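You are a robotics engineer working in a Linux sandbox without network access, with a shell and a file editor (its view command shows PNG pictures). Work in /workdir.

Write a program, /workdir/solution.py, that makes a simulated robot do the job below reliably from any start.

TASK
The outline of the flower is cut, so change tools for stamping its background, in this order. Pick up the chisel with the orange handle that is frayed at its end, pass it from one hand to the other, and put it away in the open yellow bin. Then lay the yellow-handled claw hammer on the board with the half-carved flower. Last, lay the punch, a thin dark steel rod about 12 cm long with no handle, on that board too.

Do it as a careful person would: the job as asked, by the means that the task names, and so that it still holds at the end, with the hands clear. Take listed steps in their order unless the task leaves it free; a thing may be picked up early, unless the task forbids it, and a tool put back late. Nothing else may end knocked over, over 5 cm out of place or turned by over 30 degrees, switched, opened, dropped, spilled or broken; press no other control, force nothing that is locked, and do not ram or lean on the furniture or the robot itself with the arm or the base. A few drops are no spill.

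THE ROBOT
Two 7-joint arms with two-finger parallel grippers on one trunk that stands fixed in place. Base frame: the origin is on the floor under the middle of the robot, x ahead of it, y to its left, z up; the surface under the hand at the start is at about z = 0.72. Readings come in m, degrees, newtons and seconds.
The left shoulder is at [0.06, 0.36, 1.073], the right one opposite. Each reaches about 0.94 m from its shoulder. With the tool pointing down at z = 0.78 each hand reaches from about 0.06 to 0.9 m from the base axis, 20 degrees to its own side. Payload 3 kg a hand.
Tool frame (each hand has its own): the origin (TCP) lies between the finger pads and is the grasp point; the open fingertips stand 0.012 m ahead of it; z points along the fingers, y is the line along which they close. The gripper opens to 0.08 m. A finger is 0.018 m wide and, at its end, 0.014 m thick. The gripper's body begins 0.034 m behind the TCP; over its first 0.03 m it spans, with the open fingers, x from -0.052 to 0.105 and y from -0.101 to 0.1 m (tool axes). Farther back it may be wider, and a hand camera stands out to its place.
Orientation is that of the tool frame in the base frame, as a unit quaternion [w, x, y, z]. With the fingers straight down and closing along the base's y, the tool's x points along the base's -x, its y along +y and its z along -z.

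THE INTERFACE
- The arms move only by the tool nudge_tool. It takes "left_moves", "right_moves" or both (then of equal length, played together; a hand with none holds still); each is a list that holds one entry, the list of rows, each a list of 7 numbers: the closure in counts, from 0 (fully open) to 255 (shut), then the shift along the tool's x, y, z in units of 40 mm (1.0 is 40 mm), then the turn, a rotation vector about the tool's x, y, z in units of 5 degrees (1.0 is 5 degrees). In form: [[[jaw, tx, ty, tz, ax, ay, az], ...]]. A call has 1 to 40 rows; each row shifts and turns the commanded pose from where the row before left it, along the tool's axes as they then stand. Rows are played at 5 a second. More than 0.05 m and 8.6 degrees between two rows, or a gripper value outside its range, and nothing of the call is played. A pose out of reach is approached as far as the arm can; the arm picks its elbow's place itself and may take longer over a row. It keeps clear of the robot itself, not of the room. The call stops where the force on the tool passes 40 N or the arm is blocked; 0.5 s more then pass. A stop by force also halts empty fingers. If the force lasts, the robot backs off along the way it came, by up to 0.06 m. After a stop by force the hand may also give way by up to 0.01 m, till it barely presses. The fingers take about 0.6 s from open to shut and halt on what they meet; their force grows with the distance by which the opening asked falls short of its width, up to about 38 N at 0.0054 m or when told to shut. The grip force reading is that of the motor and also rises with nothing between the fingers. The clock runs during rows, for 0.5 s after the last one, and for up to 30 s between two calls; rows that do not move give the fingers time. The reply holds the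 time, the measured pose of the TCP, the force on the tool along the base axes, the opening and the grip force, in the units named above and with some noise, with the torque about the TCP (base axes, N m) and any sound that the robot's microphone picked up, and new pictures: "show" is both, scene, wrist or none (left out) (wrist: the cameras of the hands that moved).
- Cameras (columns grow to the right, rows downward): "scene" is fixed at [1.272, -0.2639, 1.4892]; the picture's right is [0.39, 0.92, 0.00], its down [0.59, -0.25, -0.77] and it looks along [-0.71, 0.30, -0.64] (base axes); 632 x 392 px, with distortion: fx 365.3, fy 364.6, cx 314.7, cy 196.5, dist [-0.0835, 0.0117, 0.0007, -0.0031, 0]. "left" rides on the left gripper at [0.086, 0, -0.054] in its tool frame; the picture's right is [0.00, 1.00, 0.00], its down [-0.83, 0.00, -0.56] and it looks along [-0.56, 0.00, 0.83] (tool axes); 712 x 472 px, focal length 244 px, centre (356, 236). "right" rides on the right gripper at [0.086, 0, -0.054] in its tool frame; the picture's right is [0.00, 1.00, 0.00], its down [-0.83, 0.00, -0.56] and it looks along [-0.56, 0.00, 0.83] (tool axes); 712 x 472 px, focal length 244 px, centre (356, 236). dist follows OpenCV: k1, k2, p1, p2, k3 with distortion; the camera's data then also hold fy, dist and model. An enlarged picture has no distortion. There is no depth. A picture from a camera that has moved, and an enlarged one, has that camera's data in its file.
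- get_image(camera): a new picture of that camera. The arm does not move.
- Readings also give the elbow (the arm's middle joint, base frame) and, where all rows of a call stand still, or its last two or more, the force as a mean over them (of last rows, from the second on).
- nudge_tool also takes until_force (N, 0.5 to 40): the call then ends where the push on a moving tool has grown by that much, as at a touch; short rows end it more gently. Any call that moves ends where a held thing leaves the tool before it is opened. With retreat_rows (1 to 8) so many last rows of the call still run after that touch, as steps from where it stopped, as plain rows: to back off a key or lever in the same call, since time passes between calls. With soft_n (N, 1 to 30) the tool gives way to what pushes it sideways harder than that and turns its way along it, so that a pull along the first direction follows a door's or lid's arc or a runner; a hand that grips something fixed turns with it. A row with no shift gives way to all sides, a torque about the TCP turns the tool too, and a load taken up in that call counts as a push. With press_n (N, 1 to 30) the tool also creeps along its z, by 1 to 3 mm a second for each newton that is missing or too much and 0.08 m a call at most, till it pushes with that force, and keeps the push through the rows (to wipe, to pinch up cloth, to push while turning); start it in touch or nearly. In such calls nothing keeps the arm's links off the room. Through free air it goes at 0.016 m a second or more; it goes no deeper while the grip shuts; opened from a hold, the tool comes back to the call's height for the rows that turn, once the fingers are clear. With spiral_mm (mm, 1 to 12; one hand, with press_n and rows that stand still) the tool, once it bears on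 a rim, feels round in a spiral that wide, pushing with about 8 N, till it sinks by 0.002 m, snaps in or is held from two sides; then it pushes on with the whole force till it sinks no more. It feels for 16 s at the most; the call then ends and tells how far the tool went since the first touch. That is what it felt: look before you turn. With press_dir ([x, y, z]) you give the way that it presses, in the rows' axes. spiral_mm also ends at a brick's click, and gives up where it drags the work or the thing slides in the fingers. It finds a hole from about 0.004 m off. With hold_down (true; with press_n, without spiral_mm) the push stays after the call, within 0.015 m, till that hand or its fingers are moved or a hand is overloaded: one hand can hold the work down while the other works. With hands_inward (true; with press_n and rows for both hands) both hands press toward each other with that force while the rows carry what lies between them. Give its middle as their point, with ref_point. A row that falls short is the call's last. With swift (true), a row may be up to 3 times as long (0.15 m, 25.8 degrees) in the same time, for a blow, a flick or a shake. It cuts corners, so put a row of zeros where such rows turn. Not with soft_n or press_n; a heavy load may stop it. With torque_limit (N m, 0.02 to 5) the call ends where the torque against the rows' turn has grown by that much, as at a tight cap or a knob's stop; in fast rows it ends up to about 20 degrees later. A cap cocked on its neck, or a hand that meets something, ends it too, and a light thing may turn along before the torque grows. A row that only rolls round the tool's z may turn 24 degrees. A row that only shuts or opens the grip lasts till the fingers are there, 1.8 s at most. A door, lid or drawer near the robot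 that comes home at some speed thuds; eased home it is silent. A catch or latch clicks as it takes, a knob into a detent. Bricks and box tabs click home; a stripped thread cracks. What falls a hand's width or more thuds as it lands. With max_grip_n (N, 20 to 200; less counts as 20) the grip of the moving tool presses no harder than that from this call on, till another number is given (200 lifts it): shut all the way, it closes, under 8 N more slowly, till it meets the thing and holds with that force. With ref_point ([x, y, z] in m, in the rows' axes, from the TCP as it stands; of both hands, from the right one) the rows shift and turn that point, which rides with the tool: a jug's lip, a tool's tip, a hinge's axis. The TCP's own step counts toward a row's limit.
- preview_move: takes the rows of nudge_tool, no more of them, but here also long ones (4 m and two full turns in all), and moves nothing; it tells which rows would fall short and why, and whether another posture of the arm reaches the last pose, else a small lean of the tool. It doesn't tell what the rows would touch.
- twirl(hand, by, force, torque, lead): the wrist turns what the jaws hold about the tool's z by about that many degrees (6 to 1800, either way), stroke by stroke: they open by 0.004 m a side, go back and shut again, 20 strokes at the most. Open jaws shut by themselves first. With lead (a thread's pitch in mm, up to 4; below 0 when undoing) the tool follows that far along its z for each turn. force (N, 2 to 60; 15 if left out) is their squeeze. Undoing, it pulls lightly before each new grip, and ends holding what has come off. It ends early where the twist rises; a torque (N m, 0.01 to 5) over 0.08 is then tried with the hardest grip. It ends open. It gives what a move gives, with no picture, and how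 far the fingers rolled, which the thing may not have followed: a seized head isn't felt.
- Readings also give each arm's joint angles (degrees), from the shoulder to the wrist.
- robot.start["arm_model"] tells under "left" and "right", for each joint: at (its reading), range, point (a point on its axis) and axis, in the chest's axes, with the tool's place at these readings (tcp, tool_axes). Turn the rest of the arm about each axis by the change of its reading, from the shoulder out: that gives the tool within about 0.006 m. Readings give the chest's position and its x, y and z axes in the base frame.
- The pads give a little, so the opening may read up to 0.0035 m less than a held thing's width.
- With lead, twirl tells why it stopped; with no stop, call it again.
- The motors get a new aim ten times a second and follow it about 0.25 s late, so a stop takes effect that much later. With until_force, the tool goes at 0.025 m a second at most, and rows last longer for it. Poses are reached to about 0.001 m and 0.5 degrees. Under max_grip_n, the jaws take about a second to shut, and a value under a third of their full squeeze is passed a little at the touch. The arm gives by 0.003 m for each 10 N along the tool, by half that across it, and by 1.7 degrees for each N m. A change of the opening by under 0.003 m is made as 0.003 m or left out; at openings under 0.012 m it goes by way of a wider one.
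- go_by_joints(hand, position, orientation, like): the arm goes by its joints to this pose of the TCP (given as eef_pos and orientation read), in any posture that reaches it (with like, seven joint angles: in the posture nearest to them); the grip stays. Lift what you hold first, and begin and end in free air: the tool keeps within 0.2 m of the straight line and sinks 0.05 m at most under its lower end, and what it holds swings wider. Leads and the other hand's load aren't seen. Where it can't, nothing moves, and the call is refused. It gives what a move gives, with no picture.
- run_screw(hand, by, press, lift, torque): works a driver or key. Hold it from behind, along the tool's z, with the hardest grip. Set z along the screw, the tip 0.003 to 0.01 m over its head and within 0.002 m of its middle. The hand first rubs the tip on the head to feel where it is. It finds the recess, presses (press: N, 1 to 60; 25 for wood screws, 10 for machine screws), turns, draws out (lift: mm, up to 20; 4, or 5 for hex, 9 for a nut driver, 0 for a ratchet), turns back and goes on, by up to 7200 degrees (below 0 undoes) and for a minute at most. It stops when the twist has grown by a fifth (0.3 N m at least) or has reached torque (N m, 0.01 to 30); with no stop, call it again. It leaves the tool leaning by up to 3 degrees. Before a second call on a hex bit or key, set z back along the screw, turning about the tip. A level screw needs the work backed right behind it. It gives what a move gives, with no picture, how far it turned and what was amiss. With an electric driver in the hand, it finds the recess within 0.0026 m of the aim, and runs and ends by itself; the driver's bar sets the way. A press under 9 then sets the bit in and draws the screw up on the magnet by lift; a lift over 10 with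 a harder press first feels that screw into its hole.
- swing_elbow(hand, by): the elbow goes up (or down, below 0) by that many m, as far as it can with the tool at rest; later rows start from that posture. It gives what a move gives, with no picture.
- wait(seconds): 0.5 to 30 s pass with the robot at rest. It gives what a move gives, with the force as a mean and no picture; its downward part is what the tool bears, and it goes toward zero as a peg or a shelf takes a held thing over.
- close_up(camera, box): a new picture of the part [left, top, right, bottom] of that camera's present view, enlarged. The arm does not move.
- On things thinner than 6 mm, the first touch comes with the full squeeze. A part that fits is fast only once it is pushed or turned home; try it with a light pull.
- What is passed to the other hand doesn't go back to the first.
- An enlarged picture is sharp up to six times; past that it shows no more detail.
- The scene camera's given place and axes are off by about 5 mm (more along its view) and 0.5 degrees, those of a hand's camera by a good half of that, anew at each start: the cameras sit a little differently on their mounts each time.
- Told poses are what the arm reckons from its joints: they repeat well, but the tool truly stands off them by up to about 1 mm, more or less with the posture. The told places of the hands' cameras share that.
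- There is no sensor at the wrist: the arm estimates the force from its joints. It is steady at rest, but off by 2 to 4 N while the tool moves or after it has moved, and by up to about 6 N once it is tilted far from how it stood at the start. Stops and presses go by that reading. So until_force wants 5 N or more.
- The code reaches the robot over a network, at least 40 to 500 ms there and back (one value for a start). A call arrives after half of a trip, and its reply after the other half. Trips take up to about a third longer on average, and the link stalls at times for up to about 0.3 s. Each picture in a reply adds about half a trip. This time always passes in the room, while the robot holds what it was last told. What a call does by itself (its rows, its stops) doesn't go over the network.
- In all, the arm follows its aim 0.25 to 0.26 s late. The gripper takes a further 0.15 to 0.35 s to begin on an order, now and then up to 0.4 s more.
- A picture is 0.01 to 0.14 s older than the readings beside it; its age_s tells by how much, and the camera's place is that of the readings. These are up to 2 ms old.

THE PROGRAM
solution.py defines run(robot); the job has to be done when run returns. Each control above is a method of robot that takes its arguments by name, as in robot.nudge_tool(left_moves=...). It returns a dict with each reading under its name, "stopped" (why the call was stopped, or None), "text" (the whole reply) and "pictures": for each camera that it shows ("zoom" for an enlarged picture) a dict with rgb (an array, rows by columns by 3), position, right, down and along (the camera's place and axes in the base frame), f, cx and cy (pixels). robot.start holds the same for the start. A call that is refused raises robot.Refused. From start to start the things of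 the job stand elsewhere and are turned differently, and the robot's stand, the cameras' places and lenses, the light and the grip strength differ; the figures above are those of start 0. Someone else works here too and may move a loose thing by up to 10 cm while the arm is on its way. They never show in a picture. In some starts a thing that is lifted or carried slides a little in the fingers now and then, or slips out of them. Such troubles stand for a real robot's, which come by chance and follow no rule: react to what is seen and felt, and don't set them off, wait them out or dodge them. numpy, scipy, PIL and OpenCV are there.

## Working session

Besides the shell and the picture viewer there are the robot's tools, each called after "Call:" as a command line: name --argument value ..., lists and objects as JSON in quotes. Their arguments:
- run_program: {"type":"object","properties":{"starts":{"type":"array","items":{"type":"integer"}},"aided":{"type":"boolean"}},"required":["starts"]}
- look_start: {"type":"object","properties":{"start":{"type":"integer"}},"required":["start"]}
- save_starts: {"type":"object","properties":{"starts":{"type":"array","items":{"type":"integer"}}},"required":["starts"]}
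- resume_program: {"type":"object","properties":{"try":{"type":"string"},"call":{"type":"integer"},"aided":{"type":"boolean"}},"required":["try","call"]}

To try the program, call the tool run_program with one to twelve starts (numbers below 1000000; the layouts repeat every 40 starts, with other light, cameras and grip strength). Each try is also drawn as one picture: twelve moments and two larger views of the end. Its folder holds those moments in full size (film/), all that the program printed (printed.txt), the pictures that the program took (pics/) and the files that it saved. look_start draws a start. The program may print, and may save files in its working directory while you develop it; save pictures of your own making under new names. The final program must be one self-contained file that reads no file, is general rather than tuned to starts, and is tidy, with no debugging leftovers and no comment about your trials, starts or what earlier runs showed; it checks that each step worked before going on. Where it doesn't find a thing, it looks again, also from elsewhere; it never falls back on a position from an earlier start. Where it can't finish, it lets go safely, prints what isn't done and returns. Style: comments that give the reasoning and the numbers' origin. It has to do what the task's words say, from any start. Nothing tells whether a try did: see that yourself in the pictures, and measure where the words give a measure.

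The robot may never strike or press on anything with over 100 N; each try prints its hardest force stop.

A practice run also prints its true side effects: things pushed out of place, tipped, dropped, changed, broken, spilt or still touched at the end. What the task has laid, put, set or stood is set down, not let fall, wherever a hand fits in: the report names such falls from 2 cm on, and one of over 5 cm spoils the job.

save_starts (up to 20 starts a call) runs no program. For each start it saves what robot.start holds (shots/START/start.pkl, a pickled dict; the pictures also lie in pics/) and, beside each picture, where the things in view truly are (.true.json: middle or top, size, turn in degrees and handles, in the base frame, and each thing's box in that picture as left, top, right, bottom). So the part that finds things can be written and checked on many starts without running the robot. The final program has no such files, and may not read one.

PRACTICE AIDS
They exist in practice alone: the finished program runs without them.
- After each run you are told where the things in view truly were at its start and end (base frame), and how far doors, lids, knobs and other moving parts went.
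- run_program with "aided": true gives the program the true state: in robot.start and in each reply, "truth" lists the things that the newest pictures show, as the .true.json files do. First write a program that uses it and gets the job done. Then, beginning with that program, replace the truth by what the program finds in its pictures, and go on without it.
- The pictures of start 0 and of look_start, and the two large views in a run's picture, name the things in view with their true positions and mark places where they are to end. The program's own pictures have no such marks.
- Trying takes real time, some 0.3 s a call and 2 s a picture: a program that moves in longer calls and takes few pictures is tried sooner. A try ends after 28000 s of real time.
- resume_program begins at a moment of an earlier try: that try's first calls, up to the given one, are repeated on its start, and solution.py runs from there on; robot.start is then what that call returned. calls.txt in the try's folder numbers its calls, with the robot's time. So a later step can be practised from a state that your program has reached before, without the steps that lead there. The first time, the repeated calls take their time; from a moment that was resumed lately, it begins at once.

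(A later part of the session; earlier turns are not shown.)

View /workdir/runs/026_start89/film.png

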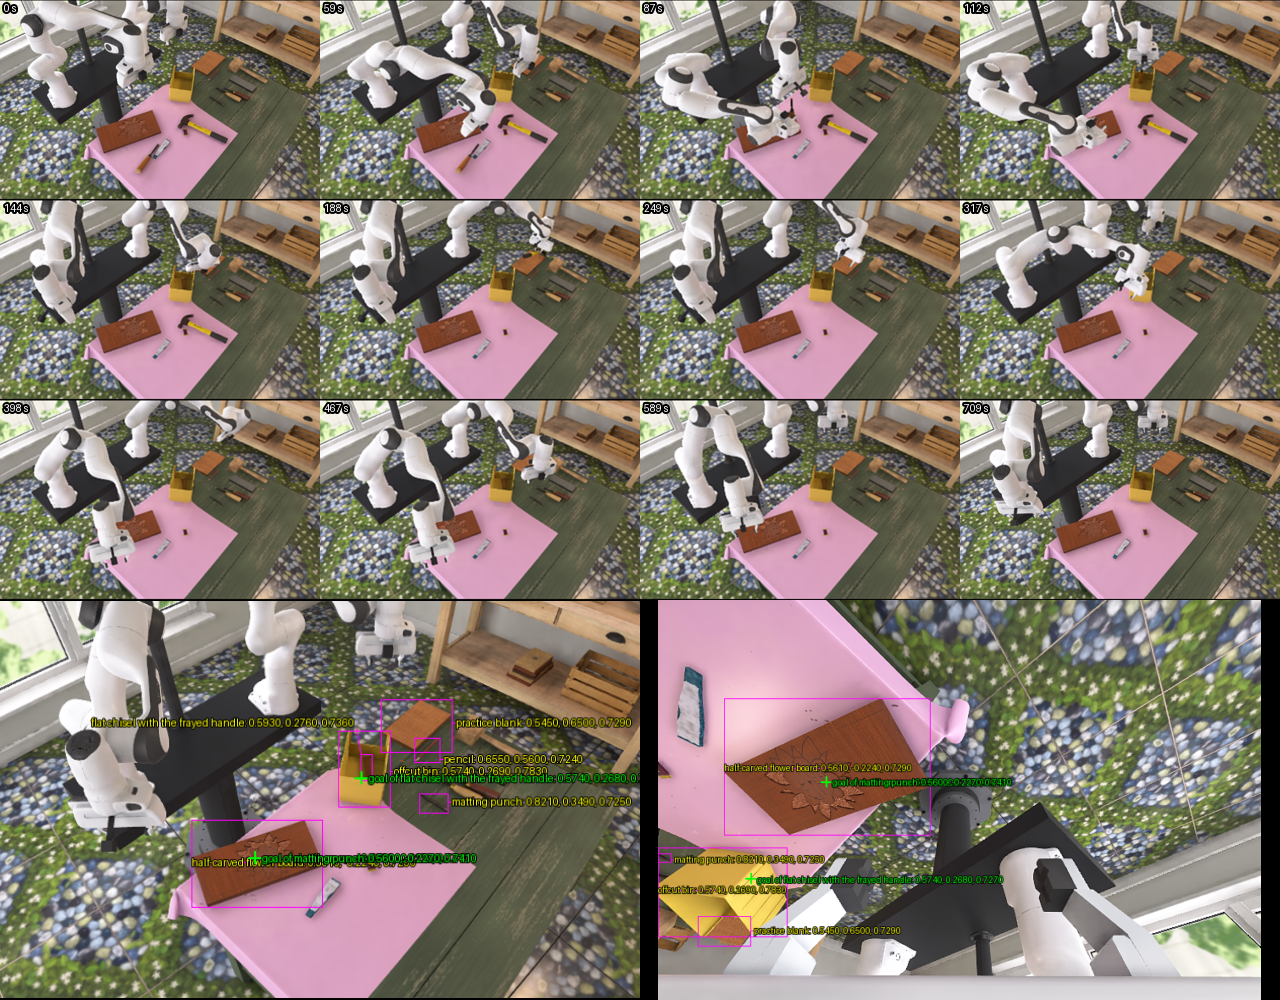

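```bash
cd /workdir && wc -l src/*.py && cat src/00_head.py src/10_geometry.py src/20_tools.py
```

```text
   57 src/00_head.py
  180 src/10_geometry.py
  150 src/20_tools.py
  413 src/30_eyes.py
  124 src/40_hand.py
  378 src/50_plan.py
  456 src/60_job.py
 1758 total
"""Change tools for stamping the flower's background.

1. One hand lifts the frayed chisel by its handle, the other takes it by the
   blade and sets it into the yellow bin.
2. The claw hammer is laid on the flower board.
3. The punch is laid beside it.

Everything is found with the hand cameras by fitting the things' shapes to the
pictures. Grips and routes are chosen with a model of the arms, so that they
are in reach and clear of the bin. Each step ends with a look at its result,
and is repeated from a new look if a thing was moved or has slipped.
Lengths are in m and angles in radians.
"""
from collections import defaultdict, namedtuple

import cv2
import numpy as np
from scipy.spatial.transform import Rotation

DEG = np.pi / 180

TABLE = 0.72            # height of the bench top, as the task gives it
REACH = 0.94            # from a shoulder, likewise
JOINT_MARGIN = 4 * DEG  # kept from the ends of the joints' ranges

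# The gripper, from the robot's description.
FULL_OPENING = 0.08
TIP = 0.012             # the fingertips stand this far ahead of the TCP
PAD = 0.003             # the middle of the 0.018 m pads, ahead of the TCP
PALM = 0.034            # the body begins this far behind the TCP
CAMERA = (0.086, 0, -0.054)

# The bin and the board, as measured on them.
BIN_LENGTH, BIN_WIDTH = 0.235, 0.15
BIN_WALL = 0.004
BIN_FLOOR, BIN_FRONT, BIN_RIM = TABLE + 0.004, TABLE + 0.065, TABLE + 0.125
BOARD_LENGTH, BOARD_WIDTH = 0.366, 0.176
BOARD_TOP = TABLE + 0.018

# The tallest loose thing that is passed over is the hammer on the board
# (0.047 m); at this height a carried tool clears it by 0.02 m.
CARRY = TABLE + 0.085
HOVER = 0.09            # the last look is taken this far above a grip or a place


class Setback(Exception):
    """A step did not work out; it is begun again from a new look."""


class Slip(Setback):
    """A tool has left the fingers, above one of these spots."""

    def __init__(self, tool, spots):
        super().__init__(f"the {tool.name} slipped out of the fingers")
        self.tool, self.spots = tool, spots


# ---------------------------------------------------------------------------
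# Poses and the arm's model
# ---------------------------------------------------------------------------
# Every pose of a hand is five numbers: x, y, z of the TCP, yaw and pitch. The
# closing axis always stays level. Yaw is the heading of the tool's -x, the
# side away from the camera; it is not wrapped, so that it also tells how far
# the wrist is wound. Pitch leans the fingertips toward the camera's side.

def tool_axes(poses):
    poses = np.asarray(poses, float)
    c, s = np.cos(poses[..., 3]), np.sin(poses[..., 3])
    cp, sp = np.cos(poses[..., 4]), np.sin(poses[..., 4])
    x = np.stack([-c * cp, -s * cp, sp], -1)
    y = np.stack([-s, c, 0 * c], -1)
    z = np.stack([-c * sp, -s * sp, -cp], -1)
    return np.stack([x, y, z], -1)


def heading(yaw):
    return np.stack([np.cos(yaw), np.sin(yaw)], -1)


def across(yaw):
    return heading(yaw + np.pi / 2)


def wrap(angle, period=2 * np.pi):
    return (angle + period / 2) % period - period / 2


def to_local(xy, place):
    """Points in the frame of a thing whose place is (x, y, yaw)."""
    d = np.asarray(xy)[..., :2] - place[:2]
    return np.stack([d @ heading(place[2]), d @ across(place[2])], -1)


def to_world(uv, place):
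    uv = np.asarray(uv)
    return place[:2] + uv[..., :1] * heading(place[2]) + uv[..., 1:2] * across(place[2])


def grid(*axes):
    return np.stack(np.meshgrid(*axes, indexing="ij"), -1).reshape(-1, len(axes))


def unit(v):
    return v / np.linalg.norm(v, axis=-1, keepdims=True)


def hand_spheres():
    """The gripper's body as spheres (x, y, z, radius) in the tool frame.

    The body is 0.044 m thick and 0.206 m wide; the block on its back and the
    camera on its stalk make up the span from x = -0.052 to 0.105 m.
    """
    body = grid([-0.012, 0.012], np.linspace(-0.093, 0.093, 11), [-0.044, -0.07, -0.1], [0.01])
    block = grid([-0.044], [-0.01, 0.01], [-0.052, -0.077], [0.009])
    camera = [[0.093, 0, -0.062, 0.026], [0.055, 0, -0.085, 0.012]]
    handles = grid([0], [-0.075, 0.075], [-0.125], [0.025])
    return np.vstack([body, block, camera, handles])


def hand_points(poses, x, y, z):
    """Points given in the tool frame, at each of poses."""
    local = np.stack(np.broadcast_arrays(x, y, z), -1)
    return poses[..., None, :3] + local @ np.swapaxes(tool_axes(poses), -1, -2)


def finger_points(poses, opening):
    """The middles of both fingertips and both knuckles, at each of poses."""
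    half = np.broadcast_to(opening, poses.shape[:-1])[..., None] / 2
    y = (half + [0.007, 0.007, 0.017, 0.017]) * [-1, 1, -1, 1]
    return hand_points(poses, 0, y, [PAD, PAD, -0.022, -0.022])


def low_corners(poses):
    """Points along the lower edges of the gripper's body, at each of poses."""
    local = np.vstack([grid([-0.014, 0.014], np.linspace(-0.09, 0.09, 9), [-0.042]),
                       [[-0.044, 0, -0.052], [0.093, 0, -0.046]]])
    return hand_points(poses, *local.T)


class Arm:
    """Kinematics from robot.start["arm_model"], for many postures at once."""

    def __init__(self, start, hand):
        model = start["arm_model"][hand]
        chest, origin = np.array(start["chest axes"]), np.array(start["chest position"])
        self.side = 1 if hand == "left" else -1
        self.rest = np.radians(model["at"])
        self.limits = np.radians(model["range"])
        self.points = origin + np.array(model["point"]) @ chest
        self.axes = unit(np.array(model["axis"]) @ chest)
        self.tcp = origin + np.array(model["tcp"]) @ chest
        self.tool = (np.array(model["tool_axes"]) @ chest).T
        self.shoulder = self.points[0]
        self.cross = np.cross(np.eye(3), self.axes[:, None])
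        self.link_of, self.spheres = self.link_spheres()
        self.outline = self.spheres[:, 3] > 0.02

    def link_spheres(self):
        """Elbow, forearm and wrist as spheres; the forearm's fork bulges inward."""
        elbow, wrist, down = self.points[3], self.points[4], self.tool[:, 2]
        ahead, inward = -self.side * self.axes[4], -self.side * self.axes[5]
        knuckle = self.tcp + down * ((wrist - self.tcp) @ down)
        rows = [(3, elbow + 0.05 * k * self.axes[3], 0.062) for k in (-1, 1)]
        rows += [(4, wrist - a * ahead + b * inward, r) for a, b, r in (
            (0.29, 0, 0.06), (0.22, 0, 0.06), (0.17, 0.04, 0.05), (0.12, 0.075, 0.042),
            (0.06, 0.085, 0.045), (0, 0.085, 0.052), (0, 0.045, 0.052), (0, 0, 0.05))]
        rows += [(5, knuckle + d * down, 0.05) for d in (-0.03, 0.01, 0.05)]
        rows += [(5, (knuckle + wrist) / 2, 0.05), (6, knuckle + 0.075 * down, 0.046)]
        rows += [(6, self.tcp + self.tool @ s[:3], s[3]) for s in hand_spheres()]
        return (np.array([r[0] for r in rows]), np.array([[*r[1], r[2]] for r in rows]))

    def links(self, q):
        """Turn and shift of each link from where it was at the start."""
        turn, shift = np.tile(np.eye(3), (len(q), 1, 1)), np.zeros((len(q), 3))
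        turns, shifts = [], []
        for j, k in enumerate(self.cross):
            a = (q[:, j] - self.rest[j])[:, None, None]
            step = np.eye(3) + np.sin(a) * k + (1 - np.cos(a)) * (k @ k)
            pivot = shift + turn @ self.points[j]
            turn = turn @ step
            shift = pivot - turn @ self.points[j]
            turns.append(turn)
            shifts.append(shift)
        return np.stack(turns, 1), np.stack(shifts, 1)

    def solve(self, poses, q, steps):
        """Damped least squares from postures q, as the arm itself follows rows.

        Returns the postures and whether each one reaches its pose.
        """
        want, q = tool_axes(poses), q.copy()
        low, high = (self.limits + [JOINT_MARGIN, -JOINT_MARGIN]).T
        for step in range(steps + 1):
            turn, shift = self.links(q)
            tcp = shift[:, 6] + turn[:, 6] @ self.tcp
            have = turn[:, 6] @ self.tool
            twist = 0.5 * np.cross(have, want, axis=1).sum(2)
            # A radian counts as 0.2 m, the distance from the wrist to the TCP.
            error = np.hstack([poses[:, :3] - tcp, 0.2 * twist])
            size = np.linalg.norm(error, axis=1)
            if step == steps or (size < 1e-4).all():
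                break
            axes = np.einsum("njab,jb->nja", turn, self.axes)
            pivots = shift + np.einsum("njab,jb->nja", turn, self.points)
            jac = np.concatenate([np.cross(axes, tcp[:, None] - pivots), 0.2 * axes], 2)
            gram = jac.transpose(0, 2, 1) @ jac + (1e-5 + 0.02 * size)[:, None, None] * np.eye(6)
            q = np.clip(q + (jac @ np.linalg.solve(gram, error[..., None]))[..., 0], low, high)
        upright = (have * want).sum((1, 2)) > 2
        return q, (size < 0.0007) & upright

    def postures(self, poses):
        """Elbow-up postures for poses, and whether they reach them."""
        d = poses[:, :2] - self.shoulder[:2]
        bearing = np.arctan2(d[:, 1], d[:, 0])
        far = np.clip((np.linalg.norm(d, axis=1) - 0.4) / 0.45, 0, 1)
        q = np.zeros((len(poses), 7))
        q[:, 0] = -self.side * bearing
        q[:, 1], q[:, 3], q[:, 5] = 0.2 + far, 2.5 - 1.4 * far, 0.6
        q[:, 6] = self.side * (poses[:, 3] - bearing)
        wound = (q[:, 6] < self.limits[6, 0] - 0.5) | (q[:, 6] > self.limits[6, 1] + 0.5)
        q, reached = self.solve(poses, q, 25)
        return q, reached & ~wound

    def body(self, q):
        """Centres of the spheres at postures q."""
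        turn, shift = self.links(q)
        return shift[:, self.link_of] + np.einsum(
            "nsab,sb->nsa", turn[:, self.link_of], self.spheres[:, :3])


def gap_to_bin(points, place):
    """Distance of points from the bin, taken as a solid box."""
    out = np.abs(to_local(points, place)) - [BIN_LENGTH / 2, BIN_WIDTH / 2]
    out = np.concatenate([out, points[..., 2:] - BIN_RIM], -1)
    return np.linalg.norm(np.maximum(out, 0), axis=-1) + np.minimum(out.max(-1), 0)


# ---------------------------------------------------------------------------
# The three tools
# ---------------------------------------------------------------------------
# A tool's pose is five numbers as well: its middle, the heading of its axis,
# and how far that axis dips. A station is a distance along the axis from the
# middle. A hold tells how a tool sits in a hand: the station between the
# pads, how far ahead of the TCP that is, and the tool's dip at zero pitch
# (near pi if the axis points to the camera's side).

Hold = namedtuple("Hold", "station depth dip")


class Rod:
    """A rod with round ends: station and offset of both, their radii, its colour."""

    def __init__(self, start, end, radii, colour=None):
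        self.start, self.end, self.radii, self.colour = start, end, radii, colour
        self.count = int(np.linalg.norm(np.subtract(end, start)) / 0.012) + 2


class Tool:
    """A tool as rods; the first is the one by which it is sought.

    It lies with its axis at height and dip, and balances at the station balance.
    """

    def __init__(self, name, rods, height, dip, balance, heavy_ends):
        self.name, self.rods, self.height, self.dip = name, rods, height, dip
        self.balance, self.heavy_ends = balance, heavy_ends
        self.spheres = np.vstack([np.linspace((*rod.start, rod.radii[0]), (*rod.end, rod.radii[1]),
                                              rod.count) for rod in rods])

    def lying(self, places, support):
        """Poses of the tool at rest at places (x, y, yaw)."""
        x, y, yaw = np.moveaxis(np.asarray(places), -1, 0)
        return np.stack(np.broadcast_arrays(x, y, support + self.height, yaw, self.dip), -1)

    def grounded(self, poses, support):
        """The poses, raised or lowered till the tool just touches what is under it."""
        points = points_on(poses, self.spheres)
        sunk = (support(points) + self.spheres[:, 2] - points[..., 2]).max(-1)
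        return at_height(poses, poses[..., 2] + sunk)

    def heavy_end(self, hold):
        """From the pads to the end that sinks if the tool swings round in them."""
        return max((end - hold.station for end in self.heavy_ends), key=abs)

    def hang(self, hold):
        """How far under the TCP that end then is."""
        return hold.depth + abs(self.heavy_end(hold))

    def width_at(self, station):
        on_axis = self.spheres[self.spheres[:, 1] == 0]
        return 2 * on_axis[np.abs(on_axis[:, 0] - station).argmin(), 2]


# Shapes as measured on the tools. The chisel rests on its handle, with the
# blade dipping a little. The hammer may lie on either cheek, so its claw is
# given to both sides. The punch is square and cannot roll.
CHISEL = Tool("chisel", [Rod((-0.08, 0), (-0.007, 0), (0.0152, 0.0125), "orange"),
                         Rod((-0.1, -0.008), (-0.1, 0.008), (0.007, 0.007), "fibre"),
                         Rod((0.012, 0), (0.1, 0), (0.005, 0.005), "blade")],
              height=0.0138, dip=3.2 * DEG, balance=-0.04, heavy_ends=[-0.1055])
HAMMER = Tool("hammer", [Rod((-0.093, 0), (0.036, 0), (0.0135, 0.0135), "yellow"),
                         Rod((0.064, 0), (0.139, 0), (0.016, 0.016), "steel"),
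                         Rod((-0.139, -0.045), (-0.139, 0.045), (0.013, 0.013), "steel"),
                         Rod((-0.13, 0.055), (-0.105, 0.062), (0.01, 0.01)),
                         Rod((-0.13, -0.055), (-0.105, -0.062), (0.01, 0.01))],
              height=0.014, dip=0.0, balance=-0.08, heavy_ends=[-0.1535])
PUNCH = Tool("punch", [Rod((-0.054, 0), (0.055, 0), (0.0055, 0.004), "steel")],
             height=0.005, dip=0.0, balance=0.0, heavy_ends=[-0.059, 0.059])


def axis_of(poses):
    return -tool_axes(poses)[..., 0]


def points_on(poses, local):
    """Points (station, offset) of a tool at each of poses."""
    axes = tool_axes(poses)[..., None, :, :]
    return poses[..., None, :3] - local[:, :1] * axes[..., 0] + local[:, 1:2] * axes[..., 1]


def held_pose(hand_poses, hold):
    """Where a tool is that a hand holds."""
    station, depth, dip = (h[..., None] for h in np.broadcast_arrays(*hold))
    poses = np.concatenate([hand_poses[..., :3] + depth * tool_axes(hand_poses)[..., 2],
                            hand_poses[..., 3:] + dip * [0, 1]], -1)
    poses[..., :3] -= station * axis_of(poses)
    return poses


def holding_pose(poses, hold):
    """Where a hand must be for the tool that it holds to be at poses."""
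    hand = np.array(poses, float)
    hand[..., :3] += hold.station * axis_of(hand)
    if np.cos(hold.dip) < 0:
        hand[..., 3] += np.pi
        hand[..., 4] = np.pi - hand[..., 4]
    hand[..., 4] = wrap(hand[..., 4] - hold.dip)
    hand[..., :3] -= hold.depth * tool_axes(hand)[..., 2]
    return hand


def windings(poses):
    """The poses with the wrist wound either way, and the row each one came from."""
    both = np.repeat(poses, 2, 0)
    both[:, 3] = both[:, 3] % (2 * np.pi) - np.tile([0, 2 * np.pi], len(poses))
    return both, np.repeat(np.arange(len(poses)), 2)


def raised(poses, by):
    return poses + np.array([0, 0, by, 0, 0])


def shifted(poses, xy):
    return poses + np.asarray(xy) @ np.eye(2, 5)


def at_height(poses, z):
    poses = np.array(poses)
    poses[..., 2] = z
    return poses


def moved_along(poses, old, new):
    """Poses that keep their relation to a thing whose place changes from old to new."""
    poses = np.array(poses)
    poses[..., :2] = to_world(to_local(poses, old), new)
    poses[..., 3] += wrap(new[2] - old[2])
    return poses


def about_same(old, new):
    """Whether two places differ by no more than two looks at one thing may."""
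    return np.linalg.norm(new[:2] - old[:2]) < 0.015 and abs(wrap(new[2] - old[2])) < 7 * DEG


def place_of(pose):
    """x, y and heading of a tool; past the upright, its axis points backward."""
    return np.array([*pose[:2], pose[3] + np.pi * (np.cos(pose[4]) < 0)])


def board_margin(tool, poses, board):
    """How far the tool's outline stays within the board's edges."""
    inside = [BOARD_LENGTH / 2, BOARD_WIDTH / 2] - np.abs(
        to_local(points_on(poses, tool.spheres), board))
    return (inside.min(-1) - tool.spheres[:, 2]).min(-1)
```

```bash
cd /workdir && cat src/30_eyes.py src/40_hand.py
```

```text
# ---------------------------------------------------------------------------
# Seeing
# ---------------------------------------------------------------------------

# Shades as log(red / green), log(green / blue) and log(green), measured on the
# things, each with its spread. The ratios hardly change with light and shade,
# and a camera's cast (about 0.05) is half of the least spread.
ORANGE = ((0.53, 0.66, 4.35), (0.10, 0.20, 0.5))
ORANGE_IN_BIN = ((0.57, 1.15, 4.1), (0.10, 0.30, 0.5))
FIBRE = ((0.35, 0.43, 4.65), (0.12, 0.17, 0.5))
STEEL = ((0.14, 0.11, 3.95), (0.13, 0.10, 0.5))
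STEEL_IN_BIN = ((0.30, 0.60, 3.55), (0.13, 0.30, 0.35))
COLOURS = {
    "orange": [ORANGE, ORANGE_IN_BIN],
    "fibre": [FIBRE],
    "butt": [ORANGE, FIBRE],
    "steel": [STEEL],
    "blade": [STEEL, STEEL_IN_BIN],
    "yellow": [((0.19, 1.45, 5.05), (0.12, 0.45, 0.5))],
    "bin": [((0.27, 1.02, 4.7), (0.13, 0.30, 0.7))],
    "board": [((0.56, 0.42, 4.15), (0.13, 0.13, 0.6))],
}

# All that the arms can reach of the bench: ranges of x and y.
BENCH = np.array([[0.28, 1.02], [-0.62, 0.68]])


class View:
    """A new picture of a hand's camera, without what the hand itself covers."""

    def __init__(self, hand):
        picture = hand.picture()
        self.hand, self.origin = hand, np.array(picture["position"], float)
        f = picture["f"]
        self.matrix = (np.array([[f, 0, picture["cx"]], [0, f, picture["cy"]], [0, 0, 1]])
                       @ np.array([picture[axis] for axis in ("right", "down", "along")]))
        smooth = cv2.GaussianBlur(picture["rgb"].astype(np.float32), (0, 0), 0.8)
        # Adding 8 keeps the grain of dark pixels out of the ratios.
        red, green, blue = np.log(smooth + 8).transpose(2, 0, 1)
        self.colour = np.dstack([red - green, green - blue, green])
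        self.colour[self.covered_by(hand)] = np.nan
        self.likenesses = {}

    def covered_by(self, hand):
        """The picture's rim, and the fingers and body with 0.003 m to spare."""
        covered = np.ones(self.colour.shape[:2], np.uint8)
        covered[1:-1, 1:-1] = 0
        half = hand.width / 2
        finger = np.vstack([grid([-0.012, 0.011], [half, half + 0.017], [TIP + 0.002]),
                            grid([-0.013, 0.013], [half, half + 0.03], [-PALM])])
        body = grid([-0.02, 0.025], [-0.1, 0.1], [-PALM, -0.05])
        for part in (finger, finger * [1, -1, 1], body):
            pixels = self.pixels(hand.pose[:3] + part @ hand.axes.T)
            cv2.fillConvexPoly(covered, cv2.convexHull(pixels.astype(np.int32)), 1)
        return covered > 0

    def pixels(self, points):
        seen = (points - self.origin) @ self.matrix.T
        return seen[..., :2] / np.maximum(seen[..., 2:], 1e-4)

    def sample(self, image, points):
        """Values of an image where points show in it; NaN if they do not show."""
        pixels = self.pixels(points)
        height, width = image.shape[:2]
        return image[np.clip(pixels[..., 1], 0, height - 1).astype(np.int32),
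                     np.clip(pixels[..., 0], 0, width - 1).astype(np.int32)]

    def likeness(self, name):
        """How like a colour each pixel is, from 0 to 1."""
        if name not in self.likenesses:
            apart = [(((self.colour - middle) / spread) ** 2).sum(2)
                     for middle, spread in np.array(COLOURS[name], np.float32)]
            self.likenesses[name] = np.exp(-0.5 * np.min(apart, 0))
        return self.likenesses[name]

    def share(self, name):
        """How far each pixel counts as of a colour: fully within 1.4 spreads, not past 2."""
        return np.clip(4 * self.likeness(name) - 0.6, 0, 1)

    def rays(self, stride):
        """Directions of the pixels on a grid that look downward, and those pixels."""
        height, width = self.colour.shape[:2]
        pixels = grid(np.arange(0, width, stride), np.arange(0, height, stride))
        rays = np.column_stack([pixels + 0.5, np.ones(len(pixels))]) @ np.linalg.inv(self.matrix).T
        free = np.isfinite(self.colour[pixels[:, 1], pixels[:, 0], 0]) & (rays[:, 2] < -0.25)
        return rays[free], pixels[free]


def unlike(colours, others):
    """How much colours differ, from 0 to 1; light and shade count for little."""
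    return np.minimum(np.linalg.norm((colours - others) / [0.25, 0.3, 1.2], axis=-1), 1)


def in_chunks(score, candidates, size):
    return np.concatenate([score(candidates[i:i + size]) for i in range(0, len(candidates), size)])


def climb(score, best, steps, rounds):
    """Follow a score uphill on ever finer grids; returns the top and its score."""
    around = grid(*[[0, -step, step] if step else [0] for step in steps])
    for _ in range(rounds):
        scores = score(best + around)
        best = best + around[scores.argmax()]
        if scores.argmax() == 0:
            around = around / 2
    return Fit(best, scores.max())


def distinct(places, scores, count, apart):
    """Indices of the best places that are not near a better one of about their heading."""
    chosen = []
    while len(chosen) < count and np.isfinite(scores).any():
        chosen.append(np.nanargmax(scores))
        change = places - places[chosen[-1]]
        near = (np.linalg.norm(change[:, :2], axis=1) < apart) & (np.cos(change[:, 2]) > 0.9)
        scores = np.where(near, np.nan, scores)
    return chosen


Fit = namedtuple("Fit", "where score")


def best_first(fits):
    return sorted(fits, key=lambda fit: -fit.score)


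# -- the bin and the board: boxes whose outline has to cover just their colour --

Box = namedtuple("Box", "colour length width top low_wall hidden_by")
BIN = Box("bin", BIN_LENGTH, BIN_WIDTH, BIN_RIM, BIN_FRONT, ("orange", "steel"))
BOARD = Box("board", BOARD_LENGTH, BOARD_WIDTH, BOARD_TOP, None, ("yellow", "steel"))


def box_pixels(box, views, centre, stride):
    """The rays that come down within 0.3 m of a point.

    Returns their origins and directions, how far each is of the box's colour, and
    how far of another one. The colours of tools that may hide the box are neither.
    """
    parts = []
    for view in views:
        rays, pixels = view.rays(stride)
        spots = view.origin + rays * (((box.top + TABLE) / 2 - view.origin[2]) / rays[:, 2:])
        near = np.linalg.norm(spots[:, :2] - centre, axis=1) < 0.3
        own, *tools = (view.share(colour)[pixels[near, 1], pixels[near, 0]]
                       for colour in (box.colour, *box.hidden_by))
        parts.append((np.tile(view.origin, (near.sum(), 1)), rays[near], own,
                      (1 - own) * (1 - np.max(tools, 0))))
    return [np.concatenate(part) for part in zip(*parts)]


def box_match(box, pixels, places):
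    """Overlap over union of the box's outline at places and the pixels of its colour."""
    origins, rays, own, other = pixels
    at_top, at_foot = ((z - origins[:, 2]) / rays[:, 2] for z in (box.top, TABLE))
    spans = []
    for axis, size in ((heading(places[:, 2]), box.length), (across(places[:, 2]), box.width)):
        start = axis @ origins[:, :2].T - (axis * places[:, :2]).sum(1, keepdims=True)
        speed = axis @ rays[:, :2].T + 1e-9
        spans.append(((-size / 2 - start) / speed, (size / 2 - start) / speed))
    enters = np.maximum(np.minimum(*spans[0]), np.minimum(*spans[1]))
    leaves = np.minimum(np.maximum(*spans[0]), np.maximum(*spans[1]))
    hit = np.maximum(enters, at_top) < np.minimum(leaves, at_foot)
    if box.low_wall:
        # A ray that goes in at the top and out over the low wall meets nothing.
        at_wall = (box.low_wall - origins[:, 2]) / rays[:, 2]
        hit &= ~((enters < at_top) & (leaves == spans[0][1]) & (leaves < at_wall))
    return hit @ own / (own.sum() + hit @ other + 1)


def fit_box(box, views, centre, old=None):
    """The best place for a box within about 0.12 m of a point.

    Where its ends are out of view, a slight pull keeps it at its old place.
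    """
    def score(pixels):
        return lambda places: box_match(box, pixels, places) - (
            0 if old is None else np.linalg.norm(places[:, :2] - old[:2], axis=1))
    shifts = np.linspace(-0.12, 0.12, 9)
    places = grid(centre[0] + shifts, centre[1] + shifts,
                  np.arange(0, 360 if box.low_wall else 180, 15) * DEG)
    coarse, fine = (score(box_pixels(box, views, centre, stride)) for stride in (12, 4))
    starts = list(places[distinct(places, in_chunks(coarse, places, 200), 2, 0.1)])
    if old is not None:
        starts.append(old)
    if box.low_wall:
        # Only the notch over the low wall tells the bin's front from its back.
        starts += [start + [0, 0, np.pi] for start in starts]
    return best_first(climb(fine, start, [0.015, 0.015, 0.1], 12) for start in starts)[0]


def find_box(box, views, old=None):
    """The place (x, y, yaw) of the bin or the board, or None; yaw points to the low wall."""
    if old is None:
        spots = grid(*(np.arange(low, high, 0.02) for low, high in BENCH), [(box.top + TABLE) / 2])
        seen = np.fmax.reduce([view.sample(view.share(box.colour), spots) for view in views])
        around = (np.linalg.norm(spots[:, None] - spots[seen > 0.5], axis=-1) < 0.1).sum(1)
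        fits = [fit_box(box, views, patch[:2]) for patch in spots[distinct(spots, around, 3, 0.2)]]
    else:
        fits = [fit_box(box, views, old[:2], old)]
    place, score = best_first(fits)[0]
    if old is not None and not box.low_wall:
        place[2] = old[2] + wrap(place[2] - old[2], np.pi)
    # The uncarved blank is of like wood, but fills only 0.55 of the board's outline.
    return place if score > 0.68 else None


# -- tools: each rod has to stand out from what lies on both sides and past its ends --

def rod_contrasts(view, rod, poses):
    """By how much a rod at poses is more of its colour than its surroundings.

    One value for every 0.012 m of its length, and two for either end. Taking the
    worse side keeps edges and shadows from passing as rods, and the root makes a
    faint outline all round count for more than a strong piece.
    """
    ends = points_on(poses, np.array([rod.start, rod.end])).astype(np.float32)
    axis = unit(ends[:, 1] - ends[:, 0])
    sight = unit(ends - view.origin.astype(np.float32))
    side = unit(np.cross(axis, sight[:, 0]))
    image = view.likeness(rod.colour)
    along = np.linspace(0, 1, rod.count, dtype=np.float32)[:, None]
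    middles = ends[:, :1] + along * (ends[:, 1:] - ends[:, :1])
    radii = rod.radii[0] + along * (rod.radii[1] - rod.radii[0])
    offsets = radii * [-0.7, 0, 0.7, -1, -1, 1, 1] + [0, 0, 0, -0.0015, -0.004, 0.0015, 0.004]
    values = view.sample(image, middles[:, :, None] + offsets[..., None] * side[:, None, None])
    beside = np.fmax(values[..., 3:5].mean(-1), values[..., 5:].mean(-1))
    contrasts = [values[..., :3].mean(-1) - beside]
    for end, outward in ((0, -1), (1, 1)):
        offsets = outward * (rod.radii[end] + np.array([-0.002, -0.005, 0.002, 0.005]))
        onward = np.cross(sight[:, end], side)
        values = view.sample(image, ends[:, end, None] + offsets[:, None] * onward[:, None])
        contrasts.append(values[:, :2] - values[:, 2:])
    contrasts = np.hstack(contrasts)
    return np.sign(contrasts) * np.sqrt(np.abs(contrasts))


def tool_contrasts(tool, view, poses):
    return np.hstack([rod_contrasts(view, rod, poses) for rod in tool.rods if rod.colour])


def tool_match(tool, views, poses):
    """Mean contrast of a tool at poses: 0.5 to 0.9 where it lies, near 0 on bare ground.

    What is out of view counts as 0.2, neither for nor against.
    """
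    return np.mean([np.nan_to_num(tool_contrasts(tool, view, poses), nan=0.2).mean(1)
                    for view in views], 0)


def has_handle(view, pose):
    """Whether something goes on from an end of the punch, as a blade's handle would."""
    spots = points_on(pose, grid([-0.09, -0.08, -0.07, 0.07, 0.08, 0.09], [0, -0.026, 0.026]))
    middle, *sides = np.moveaxis(view.sample(view.colour, spots).reshape(2, 3, 3, 3), 2, 0)
    stands_out = np.fmin(*(unlike(middle, side) for side in sides))
    return np.nan_to_num(stands_out).mean(1).max() > 0.7


def on_an_edge(views, pose):
    """Whether the ground differs between the punch's sides: then it may be just that edge."""
    sides = points_on(pose, grid(np.linspace(-0.05, 0.05, 11), [-0.015, 0.015]))
    colours = np.vstack([view.sample(view.colour, sides) for view in views])
    return np.nan_to_num(unlike(colours[::2], colours[1::2])).mean() > 0.53


def firmness(tool, view, pose):
    """The contrast of the weakest third of a tool's first rod; NaN if a part is hidden.

    A blade or a gap between planks is as dark and thin as the punch, so that
    one also has to end in the right places, and have no handle.
    """
    contrasts = rod_contrasts(view, tool.rods[0], pose[None])[0]
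    parts = np.array_split(contrasts[:-4], 3)
    if tool is PUNCH:
        if has_handle(view, pose):
            return 0.0
        parts += [contrasts[-4:-2], contrasts[-2:]]
    return np.min([part.mean() for part in parts])


def looks_right(tool, views, fit, wary=True):
    """Whether a fit is the tool itself; things like it stay under 0.4 in one of the two."""
    if wary and tool is PUNCH and on_an_edge(views, fit.where):
        return False
    firmest = np.fmax.reduce([firmness(tool, view, fit.where) for view in views])
    return bool(fit.score > 0.45 and firmest > 0.38)


def refine(tool, views, pose, support=None):
    """The best fit near a pose; with a support, the tool may lean, its low end on that.

    Only a rod's ends tell how far it is along its axis, and only from near by,
    so that direction is tried out all along.
    """
    def grounded(poses):
        return tool.grounded(poses, support) if support else poses

    def score(poses):
        return tool_match(tool, views, grounded(poses))
    steps = np.array([0.004, 0.004, 0, 0.04, 0.06 * bool(support)])
    pose = climb(score, pose, steps, 12).where
    slid = shifted(pose, np.arange(-0.1, 0.1, 0.002)[:, None] * axis_of(pose)[:2])
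    fit = climb(score, slid[score(slid).argmax()], steps / 2, 10)
    return fit._replace(where=grounded(fit.where))


def fit_tool(tool, views, pose, support):
    """The best fit near a pose: lying flat, unless two views clearly show it leaning.

    A flat tool may fit up to 0.06 better if it is let lean.
    """
    def flat_near(pose):
        return refine(tool, views, tool.lying(place_of(pose), support(pose[:2])))
    flat = flat_near(pose)
    if len(views) == 1 or flat.score > 0.55:
        return flat
    leaning = refine(tool, views, pose, support)
    flat = best_first([flat, flat_near(leaning.where)])[0]
    return leaning if flat.score < min(0.55, leaning.score - 0.08) else flat


def confirm(tool, view, pose):
    """The exact pose of a tool that should be at pose, or None if it is not.

    From close by much of it is out of view; a third of it has to show.
    """
    seen = refine(tool, [view], pose).where
    contrasts = tool_contrasts(tool, view, seen[None])
    shown = np.isfinite(contrasts)
    near = np.linalg.norm(seen[:2] - pose[:2]) < 0.02 and abs(wrap(seen[3] - pose[3])) < 8 * DEG
    return seen if near and shown.mean() > 1 / 3 and contrasts[shown].mean() > 0.42 else None


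def guesses(tool, views, support, lean):
    """Poses of a tool with its first end on the ground and its axis raised by lean.

    Every heading is tried through the spots that stand out most in the colour
    of its first rod.
    """
    key = tool.rods[0]
    middle = (key.start[0] + key.end[0]) / 2
    height = tool.height + (middle - tool.spheres[:, 0].min()) * np.sin(lean)
    spots = grid(*(np.arange(max(low, at - 0.45), min(high, at + 0.45), min(key.radii[1], 0.006))
                   for at, (low, high) in zip(views[0].origin, BENCH)))
    points = np.column_stack([spots, support(spots) + height])
    ring = 2 * key.radii[0] * np.column_stack([heading(np.arange(8) * 45 * DEG), np.zeros(8)])
    stands_out = sum(np.nan_to_num(
        view.sample(view.likeness(key.colour), points)
        - view.sample(view.likeness(key.colour), points[:, None] + ring).mean(1)) for view in views)
    points = points[np.argsort(-stands_out)[:250 if lean else 1000]]
    angles = grid(np.arange(0, 360, 6) * DEG, [tool.dip - lean])
    poses = np.hstack([np.repeat(points, len(angles), 0), np.tile(angles, (len(points), 1))])
    poses[:, :3] -= middle * axis_of(poses)
    return poses


def tool_fits(tool, views, support):
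    """Poses at which a tool may be, the best first.

    The chisel is carried upright, so after a slip it may well lean on something.
    """
    leans = [0, 20, 40, 58, 75] if tool is CHISEL and len(views) > 1 else [0]
    poses = np.vstack([guesses(tool, views, support, lean * DEG) for lean in leans])
    scores = in_chunks(lambda some: tool_match(tool, views, some), poses, 4000)
    return best_first(fit_tool(tool, views, pose, support)
                      for pose in poses[distinct(poses[:, [0, 1, 3]], scores, 10, 0.06)])


def clutter_around(view, tool, pose):
    """A function that tells, from 0 to 1, whether other things lie at points near a tool.

    The bare ground's colour is the median over 0.18 m, which also follows a cloth.
    What differs from it is averaged over a fingertip, so that grain and chips fade.
    """
    step, count = 0.003, 200
    corner = pose[:2] - step * count / 2
    spots = corner + step * grid(np.arange(count), np.arange(count))
    colours = view.sample(view.colour, np.column_stack([spots, np.full(len(spots), pose[2])]))
    colours = np.where(np.isnan(colours), np.nanmedian(colours, 0), colours).reshape(count, count, 3)
    # OpenCV takes medians that wide only of bytes.
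    ground = cv2.medianBlur(np.clip(35 * (colours + 1), 0, 255).astype(np.uint8), 61) / 35 - 1
    differs = unlike(colours, ground) ** 2
    for (x, y, _), radius in zip(points_on(pose, tool.spheres), tool.spheres[:, 2]):
        differs.flat[np.hypot(*(spots - [x, y]).T) < radius + 0.006] = 0
    clutter = np.clip(2 * cv2.blur(differs, (7, 7)) - 0.5, 0, 1)

    def at(points):
        cells = np.clip(np.round((points[..., :2] - corner) / step), 0, count - 1).astype(int)
        return clutter[cells[..., 0], cells[..., 1]]
    return at


# -- the chisel in a hand, seen by that hand's camera --

BUTT = Rod((-0.089, 0), (-0.07, 0), (0.0165, 0.0155), "butt")


def station_by_butt(hand):
    """The hold on the handle, with the station that the frayed end's outline shows."""
    stations = hand.hold.station + np.linspace(-0.03, 0.03, 61)
    poses = held_pose(hand.pose, hand.hold._replace(station=stations))
    contrasts = np.nan_to_num(rod_contrasts(View(hand), BUTT, poses))
    scores = np.minimum(contrasts[:, :-4].mean(1), contrasts[:, -4:-2].mean(1))
    return hand.hold._replace(station=stations[scores.argmax()]) if scores.max() > 0.3 else hand.hold


def dip_by_handle(hand, view):
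    """The hold on the blade, with the dip to which the handle has swung down."""
    dips = np.linspace(-100, 20, 61) * DEG
    scores = tool_match(CHISEL, [view], held_pose(hand.pose, hand.hold._replace(dip=dips)))
    return hand.hold._replace(dip=dips[scores.argmax()])


# ---------------------------------------------------------------------------
# Moving a hand
# ---------------------------------------------------------------------------

# Shut on nothing, the fingers read under 0.0005 m; the blade's flat is 0.003 m.
EMPTY = 0.0008


class Hand:
    """One arm: its readings, its rows, its fingers and what they hold."""

    def __init__(self, robot, readings, name):
        self.robot, self.readings, self.name = robot, readings, name
        self.arm = Arm(robot.start, name)
        self.opening = FULL_OPENING
        self.load = self.hold = None
        self.taken_from = None  # a pose at which the load can be put back
        self.failed = []        # poses at which the hand was held up

    def reading(self, what):
        return np.array(self.readings[f"{self.name}_{what}"], float)

    @property
    def q(self):
        return np.radians(self.reading("joint angles"))

    @property
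    def width(self):
        return float(self.reading("grip_width"))

    @property
    def axes(self):
        return Rotation.from_quat(np.roll(self.reading("orientation"), -1)).as_matrix()

    @property
    def pose(self):
        axes, q = self.axes, self.q
        wound = self.arm.side * (q[6] - q[0] - q[2])
        yaw = wound + wrap(np.arctan2(-axes[0, 1], axes[1, 1]) - wound)
        return np.array([*self.reading("eef_pos"), yaw, np.arctan2(axes[2, 0], -axes[2, 2])])

    @property
    def carry_height(self):
        """High enough to clear the board by 0.02 m even with a load that has swung round."""
        return max(CARRY, BOARD_TOP + 0.022 + self.load.hang(self.hold)) if self.load else CARRY

    def picture(self):
        return self.robot.get_image(camera=self.name)["pictures"][self.name]

    def play(self, rows, **options):
        """Play rows of shifts and turns; returns why they were stopped, if they were."""
        jaw = 255 * (1 - self.opening / FULL_OPENING)
        rows = [[jaw, *map(float, row)] for row in rows]
        for first in range(0, len(rows), 40):
            before = self.pose
            try:
                self.readings.update(self.robot.nudge_tool(
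                    **{f"{self.name}_moves": [rows[first:first + 40]]}, **options))
            except self.robot.Refused as refusal:
                raise Setback(f"a move was refused: {refusal}") from None
            self.check_load(before)
            if self.readings["stopped"]:
                return self.readings["stopped"]
        return None

    def check_load(self, *earlier):
        if self.load and self.width < EMPTY:
            tool, self.load = self.load, None
            raise Slip(tool, [held_pose(pose, self.hold)[:2] for pose in (self.pose, *earlier)])

    def move(self, way, step, turn, **options):
        """Go through the poses of way in straight lines, in rows of at most step and turn."""
        last, axes, rows = self.pose, self.axes, []
        for goal in way:
            change = goal - last
            count = int(max(np.linalg.norm(change[:3]) / step,
                            np.linalg.norm(change[3:]) / turn)) + 1
            for pose in np.linspace(last, goal, count + 1)[1:]:
                new = tool_axes(pose)
                rows.append([*axes.T @ change[:3] / count / 0.04,
                             *Rotation.from_matrix(axes.T @ new).as_rotvec() / (5 * DEG)])
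                axes = new
            # The arm lags by a row; a still one keeps it from cutting the corner.
            rows.append([0] * 6)
            last = goal
        return self.play(rows, **options)

    def go(self, *way):
        """A move through free air, which has to arrive; a load is carried more gently.

        Rows count from the last aim, and that lies beyond a hand which presses on
        something. A second move makes up for it.
        """
        pace = (0.03, 6.5 * DEG) if self.load else (0.04, 8 * DEG)
        stopped = self.move(way, *pace)
        if not stopped and np.linalg.norm(self.pose[:3] - way[-1][:3]) > 0.004:
            stopped = self.move(way[-1:], *pace)
        if stopped or np.linalg.norm(self.pose[:3] - way[-1][:3]) > 0.008:
            self.failed.append(way[-1])
            raise Setback(f"the {self.name} hand did not arrive: {stopped or 'out of reach'}")

    def feel(self, *way, force=7, creep=0.0):
        """A slow move that ends at a touch; tells whether there was one.

        7 N is safely above the reading's drift. The arm stops 0.3 s late and
        yields 0.3 mm a newton, so a last stretch on which a hard touch is to be
        expected is crept at 0.0015 m a row: that adds only 8 N.
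        """
        *way, goal = way
        back = [self.pose, *way][-1] - goal
        way.append(goal + back * min(1, creep / np.linalg.norm(back[:3])))
        return bool(self.move(way, 0.02, 4 * DEG, until_force=force)
                    or creep and self.move([goal], 0.0015, 1 * DEG, until_force=force))

    def open(self, opening):
        self.load, self.opening = None, float(min(opening, FULL_OPENING))
        self.play([[0] * 6] * 2)

    def shut(self):
        self.opening = 0.0
        self.play([[0] * 6] * 3)
        return self.width
```

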